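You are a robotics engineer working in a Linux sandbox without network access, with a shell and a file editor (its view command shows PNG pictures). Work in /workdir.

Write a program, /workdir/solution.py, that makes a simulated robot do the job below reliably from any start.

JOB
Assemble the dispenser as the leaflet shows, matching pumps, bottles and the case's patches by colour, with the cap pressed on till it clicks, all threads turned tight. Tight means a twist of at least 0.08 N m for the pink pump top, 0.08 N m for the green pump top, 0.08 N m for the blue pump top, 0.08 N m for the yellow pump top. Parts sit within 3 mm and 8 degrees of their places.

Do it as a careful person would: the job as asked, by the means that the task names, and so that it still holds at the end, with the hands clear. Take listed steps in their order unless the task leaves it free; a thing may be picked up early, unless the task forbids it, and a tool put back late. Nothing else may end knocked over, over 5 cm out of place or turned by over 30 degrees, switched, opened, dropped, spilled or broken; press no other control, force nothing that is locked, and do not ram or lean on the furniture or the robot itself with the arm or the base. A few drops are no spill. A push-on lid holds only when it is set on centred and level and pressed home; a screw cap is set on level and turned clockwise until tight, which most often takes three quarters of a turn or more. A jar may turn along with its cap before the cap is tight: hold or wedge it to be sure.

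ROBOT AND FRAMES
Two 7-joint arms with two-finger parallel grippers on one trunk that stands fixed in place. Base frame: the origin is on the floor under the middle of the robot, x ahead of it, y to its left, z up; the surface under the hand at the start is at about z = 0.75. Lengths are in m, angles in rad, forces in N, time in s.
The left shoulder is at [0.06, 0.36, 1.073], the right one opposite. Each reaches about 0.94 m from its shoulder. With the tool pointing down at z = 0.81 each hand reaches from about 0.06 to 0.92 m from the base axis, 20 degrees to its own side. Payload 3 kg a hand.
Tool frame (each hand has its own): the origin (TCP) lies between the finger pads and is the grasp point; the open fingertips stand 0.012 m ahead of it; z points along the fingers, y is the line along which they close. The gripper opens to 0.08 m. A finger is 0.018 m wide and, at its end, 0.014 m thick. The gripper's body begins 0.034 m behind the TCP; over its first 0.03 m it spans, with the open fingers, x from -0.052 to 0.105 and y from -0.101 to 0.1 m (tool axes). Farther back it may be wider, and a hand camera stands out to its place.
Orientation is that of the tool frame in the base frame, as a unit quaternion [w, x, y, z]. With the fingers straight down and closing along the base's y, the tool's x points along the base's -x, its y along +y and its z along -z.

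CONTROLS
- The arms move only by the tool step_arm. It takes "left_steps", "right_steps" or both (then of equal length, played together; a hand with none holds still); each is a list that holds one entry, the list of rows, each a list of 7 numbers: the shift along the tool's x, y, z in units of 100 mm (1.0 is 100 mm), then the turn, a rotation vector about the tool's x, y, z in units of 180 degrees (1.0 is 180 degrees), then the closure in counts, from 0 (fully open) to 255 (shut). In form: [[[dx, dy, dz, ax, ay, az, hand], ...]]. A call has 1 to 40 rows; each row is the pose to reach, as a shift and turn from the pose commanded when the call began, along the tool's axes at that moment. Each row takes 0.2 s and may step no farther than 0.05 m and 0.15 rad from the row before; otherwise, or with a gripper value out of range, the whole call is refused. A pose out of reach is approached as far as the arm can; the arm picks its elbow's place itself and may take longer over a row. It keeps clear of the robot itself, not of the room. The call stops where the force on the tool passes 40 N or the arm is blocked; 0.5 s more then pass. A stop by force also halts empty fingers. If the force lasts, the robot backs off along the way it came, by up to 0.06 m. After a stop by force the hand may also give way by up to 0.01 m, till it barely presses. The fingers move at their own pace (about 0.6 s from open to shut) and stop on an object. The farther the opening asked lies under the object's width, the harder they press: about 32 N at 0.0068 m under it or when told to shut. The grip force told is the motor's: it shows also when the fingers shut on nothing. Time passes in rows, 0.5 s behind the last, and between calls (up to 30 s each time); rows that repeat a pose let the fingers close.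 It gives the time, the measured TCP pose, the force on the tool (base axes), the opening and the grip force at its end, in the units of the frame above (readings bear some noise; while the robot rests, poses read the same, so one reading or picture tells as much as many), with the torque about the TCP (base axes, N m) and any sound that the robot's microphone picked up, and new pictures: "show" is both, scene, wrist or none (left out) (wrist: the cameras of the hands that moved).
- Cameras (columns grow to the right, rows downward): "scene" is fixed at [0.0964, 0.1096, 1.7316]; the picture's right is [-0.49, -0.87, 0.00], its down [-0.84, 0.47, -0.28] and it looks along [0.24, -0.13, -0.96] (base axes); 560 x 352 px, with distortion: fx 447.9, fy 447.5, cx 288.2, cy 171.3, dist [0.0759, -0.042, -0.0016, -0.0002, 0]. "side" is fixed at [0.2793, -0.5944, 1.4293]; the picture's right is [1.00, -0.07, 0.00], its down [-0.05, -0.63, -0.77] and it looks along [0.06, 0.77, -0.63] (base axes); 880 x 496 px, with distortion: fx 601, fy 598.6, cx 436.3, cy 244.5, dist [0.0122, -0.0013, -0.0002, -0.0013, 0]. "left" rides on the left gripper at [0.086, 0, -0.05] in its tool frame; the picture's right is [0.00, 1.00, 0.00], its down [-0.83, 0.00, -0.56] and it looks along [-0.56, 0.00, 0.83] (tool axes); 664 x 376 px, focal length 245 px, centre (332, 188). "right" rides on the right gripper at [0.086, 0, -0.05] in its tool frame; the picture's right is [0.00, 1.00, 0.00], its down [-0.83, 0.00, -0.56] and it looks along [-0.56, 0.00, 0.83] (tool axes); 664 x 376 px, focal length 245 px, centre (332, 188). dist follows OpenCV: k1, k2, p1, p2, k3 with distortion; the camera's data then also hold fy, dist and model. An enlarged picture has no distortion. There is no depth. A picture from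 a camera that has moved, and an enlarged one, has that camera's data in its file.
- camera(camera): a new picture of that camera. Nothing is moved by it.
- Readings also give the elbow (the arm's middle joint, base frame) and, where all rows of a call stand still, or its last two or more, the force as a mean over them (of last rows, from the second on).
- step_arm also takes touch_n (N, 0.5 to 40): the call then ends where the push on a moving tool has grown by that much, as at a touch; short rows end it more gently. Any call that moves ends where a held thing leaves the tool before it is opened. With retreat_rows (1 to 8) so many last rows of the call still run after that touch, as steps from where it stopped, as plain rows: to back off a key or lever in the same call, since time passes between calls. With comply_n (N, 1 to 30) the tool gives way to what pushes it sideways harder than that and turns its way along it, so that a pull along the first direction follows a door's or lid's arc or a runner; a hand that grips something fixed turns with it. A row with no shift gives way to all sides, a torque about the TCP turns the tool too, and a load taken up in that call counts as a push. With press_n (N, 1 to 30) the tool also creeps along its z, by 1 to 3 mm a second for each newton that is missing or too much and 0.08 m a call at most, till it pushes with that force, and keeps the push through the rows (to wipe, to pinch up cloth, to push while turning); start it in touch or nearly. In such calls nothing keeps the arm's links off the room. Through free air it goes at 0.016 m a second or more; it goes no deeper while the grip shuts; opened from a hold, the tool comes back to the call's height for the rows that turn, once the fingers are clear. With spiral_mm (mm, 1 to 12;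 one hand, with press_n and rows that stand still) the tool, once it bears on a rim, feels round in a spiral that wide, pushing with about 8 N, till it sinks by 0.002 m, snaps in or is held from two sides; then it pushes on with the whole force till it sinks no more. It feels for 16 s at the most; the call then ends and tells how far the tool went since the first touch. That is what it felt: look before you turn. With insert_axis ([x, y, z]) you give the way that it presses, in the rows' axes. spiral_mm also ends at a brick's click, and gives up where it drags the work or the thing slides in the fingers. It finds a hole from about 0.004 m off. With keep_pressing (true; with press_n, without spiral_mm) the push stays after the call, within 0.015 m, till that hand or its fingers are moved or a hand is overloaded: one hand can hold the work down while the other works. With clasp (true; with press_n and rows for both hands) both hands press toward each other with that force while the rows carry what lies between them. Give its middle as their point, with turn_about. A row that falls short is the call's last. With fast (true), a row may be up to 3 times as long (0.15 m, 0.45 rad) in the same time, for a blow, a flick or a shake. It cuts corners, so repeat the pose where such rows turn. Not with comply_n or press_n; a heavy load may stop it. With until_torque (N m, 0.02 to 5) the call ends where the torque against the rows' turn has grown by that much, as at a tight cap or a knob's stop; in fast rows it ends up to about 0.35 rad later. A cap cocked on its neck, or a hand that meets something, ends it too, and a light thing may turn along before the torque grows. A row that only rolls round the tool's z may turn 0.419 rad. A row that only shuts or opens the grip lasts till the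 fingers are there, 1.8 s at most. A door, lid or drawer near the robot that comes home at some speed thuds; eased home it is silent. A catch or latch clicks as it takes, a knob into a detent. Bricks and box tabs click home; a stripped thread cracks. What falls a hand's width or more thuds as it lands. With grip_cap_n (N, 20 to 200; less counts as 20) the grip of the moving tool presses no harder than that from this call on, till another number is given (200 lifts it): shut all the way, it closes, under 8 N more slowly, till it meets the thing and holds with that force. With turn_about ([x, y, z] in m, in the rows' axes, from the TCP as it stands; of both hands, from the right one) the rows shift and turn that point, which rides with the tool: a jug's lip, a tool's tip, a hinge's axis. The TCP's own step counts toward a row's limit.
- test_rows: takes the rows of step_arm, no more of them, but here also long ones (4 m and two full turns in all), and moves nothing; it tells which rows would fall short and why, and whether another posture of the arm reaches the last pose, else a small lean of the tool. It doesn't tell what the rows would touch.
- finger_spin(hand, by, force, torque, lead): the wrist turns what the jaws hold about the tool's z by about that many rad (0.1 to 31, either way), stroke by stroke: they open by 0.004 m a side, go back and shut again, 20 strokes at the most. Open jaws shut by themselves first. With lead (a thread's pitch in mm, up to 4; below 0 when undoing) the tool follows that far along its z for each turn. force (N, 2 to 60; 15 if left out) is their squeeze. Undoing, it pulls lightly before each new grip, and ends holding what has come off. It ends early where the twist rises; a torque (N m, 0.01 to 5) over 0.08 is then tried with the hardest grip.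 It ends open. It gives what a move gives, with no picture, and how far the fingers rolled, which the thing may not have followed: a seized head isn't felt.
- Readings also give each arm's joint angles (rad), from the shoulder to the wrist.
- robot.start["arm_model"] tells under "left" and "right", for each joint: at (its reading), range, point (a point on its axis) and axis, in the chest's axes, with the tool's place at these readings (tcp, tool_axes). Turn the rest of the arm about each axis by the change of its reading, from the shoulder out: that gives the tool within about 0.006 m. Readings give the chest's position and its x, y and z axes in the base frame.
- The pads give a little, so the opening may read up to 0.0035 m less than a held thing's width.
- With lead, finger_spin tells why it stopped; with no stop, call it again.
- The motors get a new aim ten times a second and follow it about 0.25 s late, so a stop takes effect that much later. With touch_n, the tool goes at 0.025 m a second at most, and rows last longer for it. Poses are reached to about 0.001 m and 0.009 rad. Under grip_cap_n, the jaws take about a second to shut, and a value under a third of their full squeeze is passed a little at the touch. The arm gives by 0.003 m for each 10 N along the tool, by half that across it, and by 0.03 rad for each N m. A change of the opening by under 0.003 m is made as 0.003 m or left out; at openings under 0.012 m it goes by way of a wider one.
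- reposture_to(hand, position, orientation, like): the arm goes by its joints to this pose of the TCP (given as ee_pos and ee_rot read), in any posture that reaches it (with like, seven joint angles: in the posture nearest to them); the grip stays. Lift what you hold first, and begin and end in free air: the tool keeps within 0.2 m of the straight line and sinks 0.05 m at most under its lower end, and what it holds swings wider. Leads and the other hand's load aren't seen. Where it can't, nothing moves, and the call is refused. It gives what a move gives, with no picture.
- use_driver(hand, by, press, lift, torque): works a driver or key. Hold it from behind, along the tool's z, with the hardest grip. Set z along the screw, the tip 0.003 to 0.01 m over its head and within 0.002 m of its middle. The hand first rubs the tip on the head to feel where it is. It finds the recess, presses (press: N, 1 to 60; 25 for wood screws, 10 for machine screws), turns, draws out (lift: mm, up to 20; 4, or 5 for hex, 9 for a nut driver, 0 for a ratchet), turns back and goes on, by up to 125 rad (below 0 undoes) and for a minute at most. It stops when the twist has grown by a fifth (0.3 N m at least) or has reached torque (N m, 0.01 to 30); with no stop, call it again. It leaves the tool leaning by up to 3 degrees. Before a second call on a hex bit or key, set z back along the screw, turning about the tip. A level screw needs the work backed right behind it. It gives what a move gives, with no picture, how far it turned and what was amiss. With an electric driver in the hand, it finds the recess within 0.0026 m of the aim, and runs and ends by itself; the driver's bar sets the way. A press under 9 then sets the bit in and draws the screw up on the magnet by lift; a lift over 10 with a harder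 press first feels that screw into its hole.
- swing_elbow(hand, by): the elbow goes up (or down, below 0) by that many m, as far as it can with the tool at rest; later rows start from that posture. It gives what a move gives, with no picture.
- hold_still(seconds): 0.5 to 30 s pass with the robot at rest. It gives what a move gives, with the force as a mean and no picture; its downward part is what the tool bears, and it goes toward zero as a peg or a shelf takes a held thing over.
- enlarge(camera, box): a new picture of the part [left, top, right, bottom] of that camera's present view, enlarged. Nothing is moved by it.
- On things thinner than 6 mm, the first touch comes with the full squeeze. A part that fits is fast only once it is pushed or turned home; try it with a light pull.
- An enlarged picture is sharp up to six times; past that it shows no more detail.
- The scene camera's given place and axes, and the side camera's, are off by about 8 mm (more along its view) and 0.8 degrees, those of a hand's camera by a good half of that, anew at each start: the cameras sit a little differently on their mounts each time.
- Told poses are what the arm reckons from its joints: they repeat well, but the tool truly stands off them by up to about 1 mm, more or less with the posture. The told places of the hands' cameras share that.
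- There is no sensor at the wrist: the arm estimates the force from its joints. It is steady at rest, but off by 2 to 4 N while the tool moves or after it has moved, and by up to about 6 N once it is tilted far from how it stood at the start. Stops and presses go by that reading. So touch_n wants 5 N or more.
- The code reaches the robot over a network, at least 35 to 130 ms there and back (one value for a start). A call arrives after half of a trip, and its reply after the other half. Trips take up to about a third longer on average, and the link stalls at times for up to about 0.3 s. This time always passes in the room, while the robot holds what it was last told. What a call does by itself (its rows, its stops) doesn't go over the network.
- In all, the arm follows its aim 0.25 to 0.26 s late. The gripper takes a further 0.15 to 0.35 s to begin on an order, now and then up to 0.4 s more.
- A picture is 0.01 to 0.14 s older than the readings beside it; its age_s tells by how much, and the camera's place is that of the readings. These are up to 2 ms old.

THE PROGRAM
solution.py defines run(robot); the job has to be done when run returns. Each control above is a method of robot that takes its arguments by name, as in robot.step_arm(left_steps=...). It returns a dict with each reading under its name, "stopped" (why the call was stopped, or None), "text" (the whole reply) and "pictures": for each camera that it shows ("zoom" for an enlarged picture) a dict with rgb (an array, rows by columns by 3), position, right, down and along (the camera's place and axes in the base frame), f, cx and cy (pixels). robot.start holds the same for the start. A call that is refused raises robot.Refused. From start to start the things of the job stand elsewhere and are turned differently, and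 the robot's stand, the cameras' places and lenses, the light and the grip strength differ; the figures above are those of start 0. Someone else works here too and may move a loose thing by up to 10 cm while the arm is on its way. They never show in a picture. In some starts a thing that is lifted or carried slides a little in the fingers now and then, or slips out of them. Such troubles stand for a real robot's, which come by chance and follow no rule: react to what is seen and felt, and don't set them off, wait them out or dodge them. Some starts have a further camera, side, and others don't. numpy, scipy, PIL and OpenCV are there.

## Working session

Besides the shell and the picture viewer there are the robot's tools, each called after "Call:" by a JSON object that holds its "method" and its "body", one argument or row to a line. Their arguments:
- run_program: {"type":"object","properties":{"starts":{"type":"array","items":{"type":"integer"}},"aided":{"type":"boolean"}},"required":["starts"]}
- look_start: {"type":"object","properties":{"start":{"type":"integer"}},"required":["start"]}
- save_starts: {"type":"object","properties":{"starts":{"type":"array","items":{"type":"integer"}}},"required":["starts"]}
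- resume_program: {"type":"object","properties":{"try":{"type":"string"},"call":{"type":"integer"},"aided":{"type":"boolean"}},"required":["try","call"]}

Start 0 reads:
time_s: 0.0
left_ee_pos: [0.5101, 0.35, 1.0206]
left_ee_rot: [0.0, 0.0, 1.0, 0.0]
left_wrist_force: [0.0, 0.0, 0.0]
left_ft_torque: [0.0, 0.0, 0.0]
left_grip_width: 0.0799
left_gripper_force: 0.0
left_joint angles: [0.019, -0.229, 0.002, 2.463, 0.0, 0.906, 0.021]
left_elbow: [0.069, 0.3601, 1.399]
right_ee_pos: [0.5473, -0.1059, 1.0356]
right_ee_rot: [0.0, 0.0, 1.0, 0.0]
right_wrist_force: [0.0, 0.0, 0.0]
right_ft_torque: [0.0, 0.0, 0.0]
right_grip_width: 0.0799
right_gripper_force: 0.1
right_joint angles: [0.403, 0.042, 0.079, 2.112, -0.003, 0.988, 0.483]
right_elbow: [0.1451, -0.3169, 1.3849]
chest position: [0.0, 0.0001, 1.073]
chest axes: [[1.0, -0.0002, 0.0], [0.0002, 1.0, 0.0], [0.0, 0.0, 1.0]]
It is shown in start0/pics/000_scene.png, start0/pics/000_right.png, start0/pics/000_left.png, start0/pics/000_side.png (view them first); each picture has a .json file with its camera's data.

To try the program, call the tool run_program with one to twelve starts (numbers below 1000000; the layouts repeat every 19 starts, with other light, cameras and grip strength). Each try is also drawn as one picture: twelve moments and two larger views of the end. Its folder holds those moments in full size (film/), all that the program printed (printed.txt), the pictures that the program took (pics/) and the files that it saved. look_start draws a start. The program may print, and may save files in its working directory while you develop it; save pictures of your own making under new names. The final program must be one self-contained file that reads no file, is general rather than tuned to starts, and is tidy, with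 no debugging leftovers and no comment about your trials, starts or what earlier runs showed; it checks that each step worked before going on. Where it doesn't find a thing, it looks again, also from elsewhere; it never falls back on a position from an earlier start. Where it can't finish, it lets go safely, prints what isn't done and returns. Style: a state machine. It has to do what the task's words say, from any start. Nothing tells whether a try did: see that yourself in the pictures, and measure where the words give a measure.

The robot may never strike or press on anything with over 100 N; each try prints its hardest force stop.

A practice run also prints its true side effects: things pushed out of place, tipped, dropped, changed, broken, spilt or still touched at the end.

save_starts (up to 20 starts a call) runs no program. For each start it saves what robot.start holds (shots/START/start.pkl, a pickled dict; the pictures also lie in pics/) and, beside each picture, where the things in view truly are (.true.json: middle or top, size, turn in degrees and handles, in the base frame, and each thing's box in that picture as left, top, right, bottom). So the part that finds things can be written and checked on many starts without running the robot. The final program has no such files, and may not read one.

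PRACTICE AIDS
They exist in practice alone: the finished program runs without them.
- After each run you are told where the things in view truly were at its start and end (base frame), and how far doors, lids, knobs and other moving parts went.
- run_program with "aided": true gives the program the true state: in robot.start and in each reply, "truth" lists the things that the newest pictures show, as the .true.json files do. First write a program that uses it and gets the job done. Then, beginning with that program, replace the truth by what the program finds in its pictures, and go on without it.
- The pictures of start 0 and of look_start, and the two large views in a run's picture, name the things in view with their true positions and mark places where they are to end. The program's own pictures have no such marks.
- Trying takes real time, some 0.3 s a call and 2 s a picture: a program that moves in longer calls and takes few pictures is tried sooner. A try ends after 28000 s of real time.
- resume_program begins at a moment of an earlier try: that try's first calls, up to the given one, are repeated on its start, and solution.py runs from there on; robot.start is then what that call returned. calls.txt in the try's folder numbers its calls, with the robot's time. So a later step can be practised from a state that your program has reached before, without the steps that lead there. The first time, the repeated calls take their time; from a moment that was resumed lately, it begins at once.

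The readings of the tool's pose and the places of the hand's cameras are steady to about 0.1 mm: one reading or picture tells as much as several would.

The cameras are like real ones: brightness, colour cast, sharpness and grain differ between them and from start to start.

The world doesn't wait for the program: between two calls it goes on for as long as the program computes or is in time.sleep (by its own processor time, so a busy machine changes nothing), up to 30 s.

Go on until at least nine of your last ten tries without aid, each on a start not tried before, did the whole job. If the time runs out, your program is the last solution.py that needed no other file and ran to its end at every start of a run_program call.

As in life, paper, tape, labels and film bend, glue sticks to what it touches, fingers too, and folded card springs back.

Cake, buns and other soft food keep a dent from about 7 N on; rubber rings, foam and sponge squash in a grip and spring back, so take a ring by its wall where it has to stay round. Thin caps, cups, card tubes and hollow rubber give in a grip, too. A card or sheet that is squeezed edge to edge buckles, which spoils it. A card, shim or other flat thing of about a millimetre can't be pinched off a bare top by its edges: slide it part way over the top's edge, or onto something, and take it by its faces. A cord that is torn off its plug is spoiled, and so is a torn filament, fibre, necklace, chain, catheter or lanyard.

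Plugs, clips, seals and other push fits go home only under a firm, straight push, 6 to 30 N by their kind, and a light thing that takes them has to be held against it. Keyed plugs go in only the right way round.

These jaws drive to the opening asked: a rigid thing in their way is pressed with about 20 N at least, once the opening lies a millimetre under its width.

```bash
cd /workdir; ls -laR . | head -60; nproc; free -g; python3 -c "import cv2, scipy, numpy; print(cv2.__version__, scipy.__version__, numpy.__version__)"
```

```text
.:
total 16
drwxr-xr-x  4 agent agent 4096 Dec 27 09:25 .
drwxr-xr-x 22 root  root  4096 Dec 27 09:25 ..
drwxr-xr-x  2 agent agent 4096 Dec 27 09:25 pics
drwxr-xr-x  3 agent agent 4096 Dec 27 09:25 start0

./pics:
total 8
drwxr-xr-x 2 agent agent 4096 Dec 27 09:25 .
drwxr-xr-x 4 agent agent 4096 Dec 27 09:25 ..

./start0:
total 12
drwxr-xr-x 3 agent agent 4096 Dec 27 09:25 .
drwxr-xr-x 4 agent agent 4096 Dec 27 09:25 ..
drwxr-xr-x 2 agent agent 4096 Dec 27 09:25 pics

./start0/pics:
total 1460
drwxr-xr-x 2 agent agent   4096 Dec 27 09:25 .
drwxr-xr-x 3 agent agent   4096 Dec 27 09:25 ..
-rw-r--r-- 1 agent agent    196 Jan  1  1970 000_left.json
-rw-r--r-- 1 agent agent 314433 Jan  1  1970 000_left.png
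-rw-r--r-- 1 agent agent    196 Jan  1  1970 000_right.json
-rw-r--r-- 1 agent agent 298079 Jan  1  1970 000_right.png
-rw-r--r-- 1 agent agent    274 Jan  1  1970 000_scene.json
-rw-r--r-- 1 agent agent 331030 Jan  1  1970 000_scene.png
-rw-r--r-- 1 agent agent    278 Jan  1  1970 000_side.json
-rw-r--r-- 1 agent agent 522844 Jan  1  1970 000_side.png
2
               total        used        free      shared  buff/cache   available
Mem:               3           0           3           0           0           3
Swap:              0           0           0
4.12.0 1.16.1 2.3.5
```

View /workdir/start0/pics/000_scene.png

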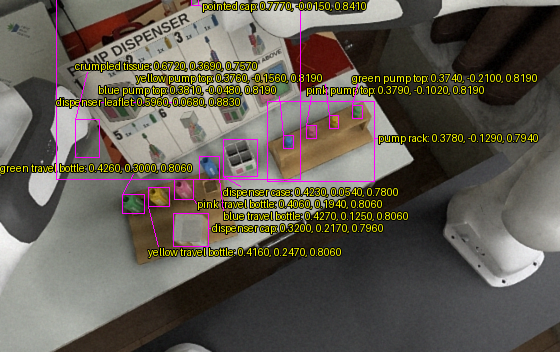

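View /workdir/start0/pics/000_right.png

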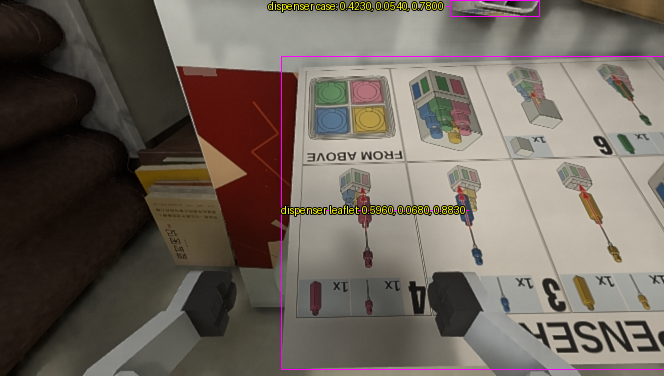

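View /workdir/start0/pics/000_left.png

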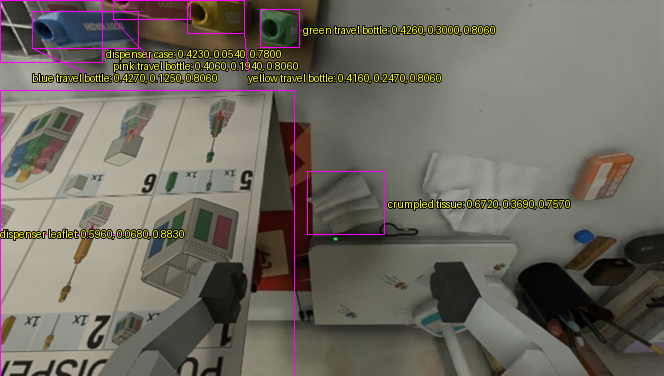

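View /workdir/start0/pics/000_side.png

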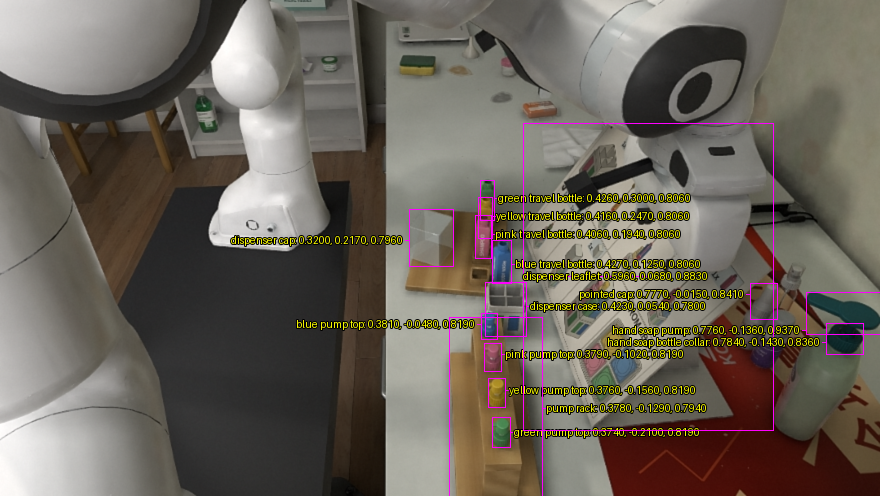

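Call:
{"method": "save_starts", "body": {
  "starts": [0,1,2,3,4,5,6,7,8,9,10,11,12,13,14,15,16,17,18]
}}

```text
shots/0: start.pkl, pics/000_scene.true.json, pics/000_right.true.json, pics/000_left.true.json, pics/000_side.true.json
shots/1: start.pkl, pics/000_scene.true.json, pics/000_right.true.json, pics/000_left.true.json, pics/000_side.true.json
shots/2: start.pkl, pics/000_scene.true.json, pics/000_right.true.json, pics/000_left.true.json, pics/000_side.true.json
shots/3: start.pkl, pics/000_scene.true.json, pics/000_right.true.json, pics/000_left.true.json, pics/000_side.true.json
shots/4: start.pkl, pics/000_scene.true.json, pics/000_right.true.json, pics/000_left.true.json, pics/000_side.true.json
shots/5: start.pkl, pics/000_scene.true.json, pics/000_right.true.json, pics/000_left.true.json, pics/000_side.true.json
shots/6: start.pkl, pics/000_scene.true.json, pics/000_right.true.json, pics/000_left.true.json, pics/000_side.true.json
shots/7: start.pkl, pics/000_scene.true.json, pics/000_right.true.json, pics/000_left.true.json, pics/000_side.true.json
shots/8: start.pkl, pics/000_scene.true.json, pics/000_right.true.json, pics/000_left.true.json, pics/000_side.true.json
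shots/9: start.pkl, pics/000_scene.true.json, pics/000_right.true.json, pics/000_left.true.json, pics/000_side.true.json
shots/10: start.pkl, pics/000_scene.true.json, pics/000_right.true.json, pics/000_left.true.json, pics/000_side.true.json
shots/11: start.pkl, pics/000_scene.true.json, pics/000_right.true.json, pics/000_left.true.json, pics/000_side.true.json
shots/12: start.pkl, pics/000_scene.true.json, pics/000_right.true.json, pics/000_left.true.json, pics/000_side.true.json
shots/13: start.pkl, pics/000_scene.true.json, pics/000_right.true.json, pics/000_left.true.json, pics/000_side.true.json
shots/14: start.pkl, pics/000_scene.true.json, pics/000_right.true.json, pics/000_left.true.json, pics/000_side.true.json
shots/15: start.pkl, pics/000_scene.true.json, pics/000_right.true.json, pics/000_left.true.json, pics/000_side.true.json
shots/16: start.pkl, pics/000_scene.true.json, pics/000_right.true.json, pics/000_left.true.json, pics/000_side.true.json
shots/17: start.pkl, pics/000_scene.true.json, pics/000_right.true.json, pics/000_left.true.json, pics/000_side.true.json
shots/18: start.pkl, pics/000_scene.true.json, pics/000_right.true.json, pics/000_left.true.json, pics/000_side.true.json
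```

```bash
cd /workdir; cat start0/pics/*.json; ls shots shots/0 shots/0/pics; cat shots/0/pics/*scene*.true.json
```

```text
{"position": [0.4244, 0.3504, 1.0714], "right": [0.0011, 1.0, -0.0015], "down": [0.8272, -0.0001, 0.5619], "along": [0.5619, -0.0019, -0.8272], "f": 245.2, "cx": 332.0, "cy": 188.0, "age_s": 0.05}{"position": [0.461, -0.1046, 1.0866], "right": [0.0014, 1.0, -0.0014], "down": [0.8269, -0.0003, 0.5623], "along": [0.5622, -0.0019, -0.8269], "f": 245.2, "cx": 332.0, "cy": 188.0, "age_s": 0.03}{"position": [0.0964, 0.1096, 1.7316], "right": [-0.4858, -0.874, 0.0], "down": [-0.8402, 0.467, -0.2758], "along": [0.2411, -0.134, -0.9612], "f": 447.9, "cx": 288.2, "cy": 171.3, "fy": 447.5, "dist": [0.0759, -0.042, -0.0016, -0.0002, 0], "model": "radial", "age_s": 0.03}{"position": [0.2793, -0.5944, 1.4293], "right": [0.9973, -0.0737, 0.0], "down": [-0.0466, -0.6303, -0.7749], "along": [0.0571, 0.7728, -0.632], "f": 601.0, "cx": 436.3, "cy": 244.5, "fy": 598.6, "dist": [0.0122, -0.0013, -0.0002, -0.0013, 0], "model": "radial", "age_s": 0.052}shots:
0
1
10
11
12
13
14
15
16
17
18
2
3
4
5
6
7
8
9

shots/0:
pics
start.pkl

shots/0/pics:
000_left.json
000_left.png
000_left.true.json
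000_right.json
000_right.png
000_right.true.json
000_scene.json
000_scene.png
000_scene.true.json
000_side.json
000_side.png
000_side.true.json
{"time_s": 0.0, "things": [{"name": "dispenser case", "centre": [0.423, 0.054, 0.78], "size": [0.058, 0.058, 0.06], "yaw": -96.0, "tilt": 0, "foot_top_z": [0.75, 0.81], "box": [223, 139, 257, 176]}, {"name": "pink travel bottle", "centre": [0.406, 0.194, 0.806], "size": [0.023, 0.023, 0.089], "yaw": -101.0, "tilt": 0, "foot_top_z": [0.762, 0.851], "box": [174, 179, 193, 199]}, {"name": "green travel bottle", "centre": [0.426, 0.3, 0.806], "size": [0.023, 0.023, 0.089], "yaw": -101.0, "tilt": 0, "foot_top_z": [0.762, 0.851], "box": [122, 194, 144, 213]}, {"name": "blue travel bottle", "centre": [0.427, 0.125, 0.806], "size": [0.023, 0.023, 0.089], "yaw": 100.0, "tilt": 0, "foot_top_z": [0.762, 0.851], "box": [199, 156, 219, 179]}, {"name": "yellow travel bottle", "centre": [0.416, 0.247, 0.806], "size": [0.023, 0.023, 0.089], "yaw": -101.0, "tilt": 0, "foot_top_z": [0.762, 0.851], "box": [148, 187, 169, 206]}, {"name": "pink pump top", "centre": [0.379, -0.102, 0.819], "size": [0.02, 0.02, 0.103], "yaw": -93.0, "tilt": 0, "foot_top_z": [0.768, 0.871], "box": [306, 125, 316, 138]}, {"name": "green pump top", "centre": [0.374, -0.21, 0.819], "size": [0.02, 0.02, 0.103], "yaw": -93.0, "tilt": 0, "foot_top_z": [0.768, 0.871], "box": [352, 105, 362, 118]}, {"name": "blue pump top", "centre": [0.381, -0.048, 0.819], "size": [0.02, 0.02, 0.103], "yaw": -93.0, "tilt": 0, "foot_top_z": [0.768, 0.871], "box": [283, 135, 293, 148]}, {"name": "yellow pump top", "centre": [0.376, -0.156, 0.819], "size": [0.02, 0.02, 0.103], "yaw": -93.0, "tilt": 0, "foot_top_z": [0.768, 0.871], "box": [329, 115, 338, 128]}, {"name": "dispenser cap", "centre":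 [0.32, 0.217, 0.796], "size": [0.058, 0.058, 0.069], "yaw": -120.0, "tilt": 0, "foot_top_z": [0.762, 0.831], "box": [173, 213, 208, 246]}, {"name": "hand soap pump", "centre": [0.776, -0.136, 0.937], "handles": [[0.784, -0.143, 0.943]], "moves": "slides", "axis": [0.0, 0.0, -1.0], "now": -0.0, "shut_open": [0.0, 0.013]}, {"name": "dispenser leaflet", "centre": [0.596, 0.068, 0.883], "size": [0.42, 0.193, 0.265], "yaw": -88.0, "tilt": 0, "foot_top_z": [0.75, 1.016], "box": [56, -6, 300, 179]}, {"name": "hand soap bottle collar", "centre": [0.784, -0.143, 0.836], "size": [0.033, 0.032, 0.156], "yaw": -132.0, "tilt": 0, "foot_top_z": [0.758, 0.914]}, {"name": "pump rack", "centre": [0.378, -0.129, 0.794], "size": [0.23, 0.1, 0.088], "yaw": -93.0, "tilt": 0, "foot_top_z": [0.75, 0.838], "box": [267, 101, 374, 181]}, {"name": "crumpled tissue", "centre": [0.672, 0.369, 0.757], "corners": [[0.738, 0.349, 0.756], [0.703, 0.436, 0.755], [0.605, 0.382, 0.76], [0.658, 0.305, 0.758]], "top_z": 0.769, "own_corners": [[0.605, 0.382, 0.76], [0.658, 0.305, 0.758], [0.738, 0.349, 0.756], [0.703, 0.436, 0.755]], "lies_open": 0.74, "box": [75, 119, 99, 157]}, {"name": "pointed cap", "centre": [0.777, -0.015, 0.841], "size": [0.026, 0.025, 0.054], "yaw": -90.0, "tilt": 0, "foot_top_z": [0.814, 0.868], "box": [191, -1, 198, 5]}]}
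```

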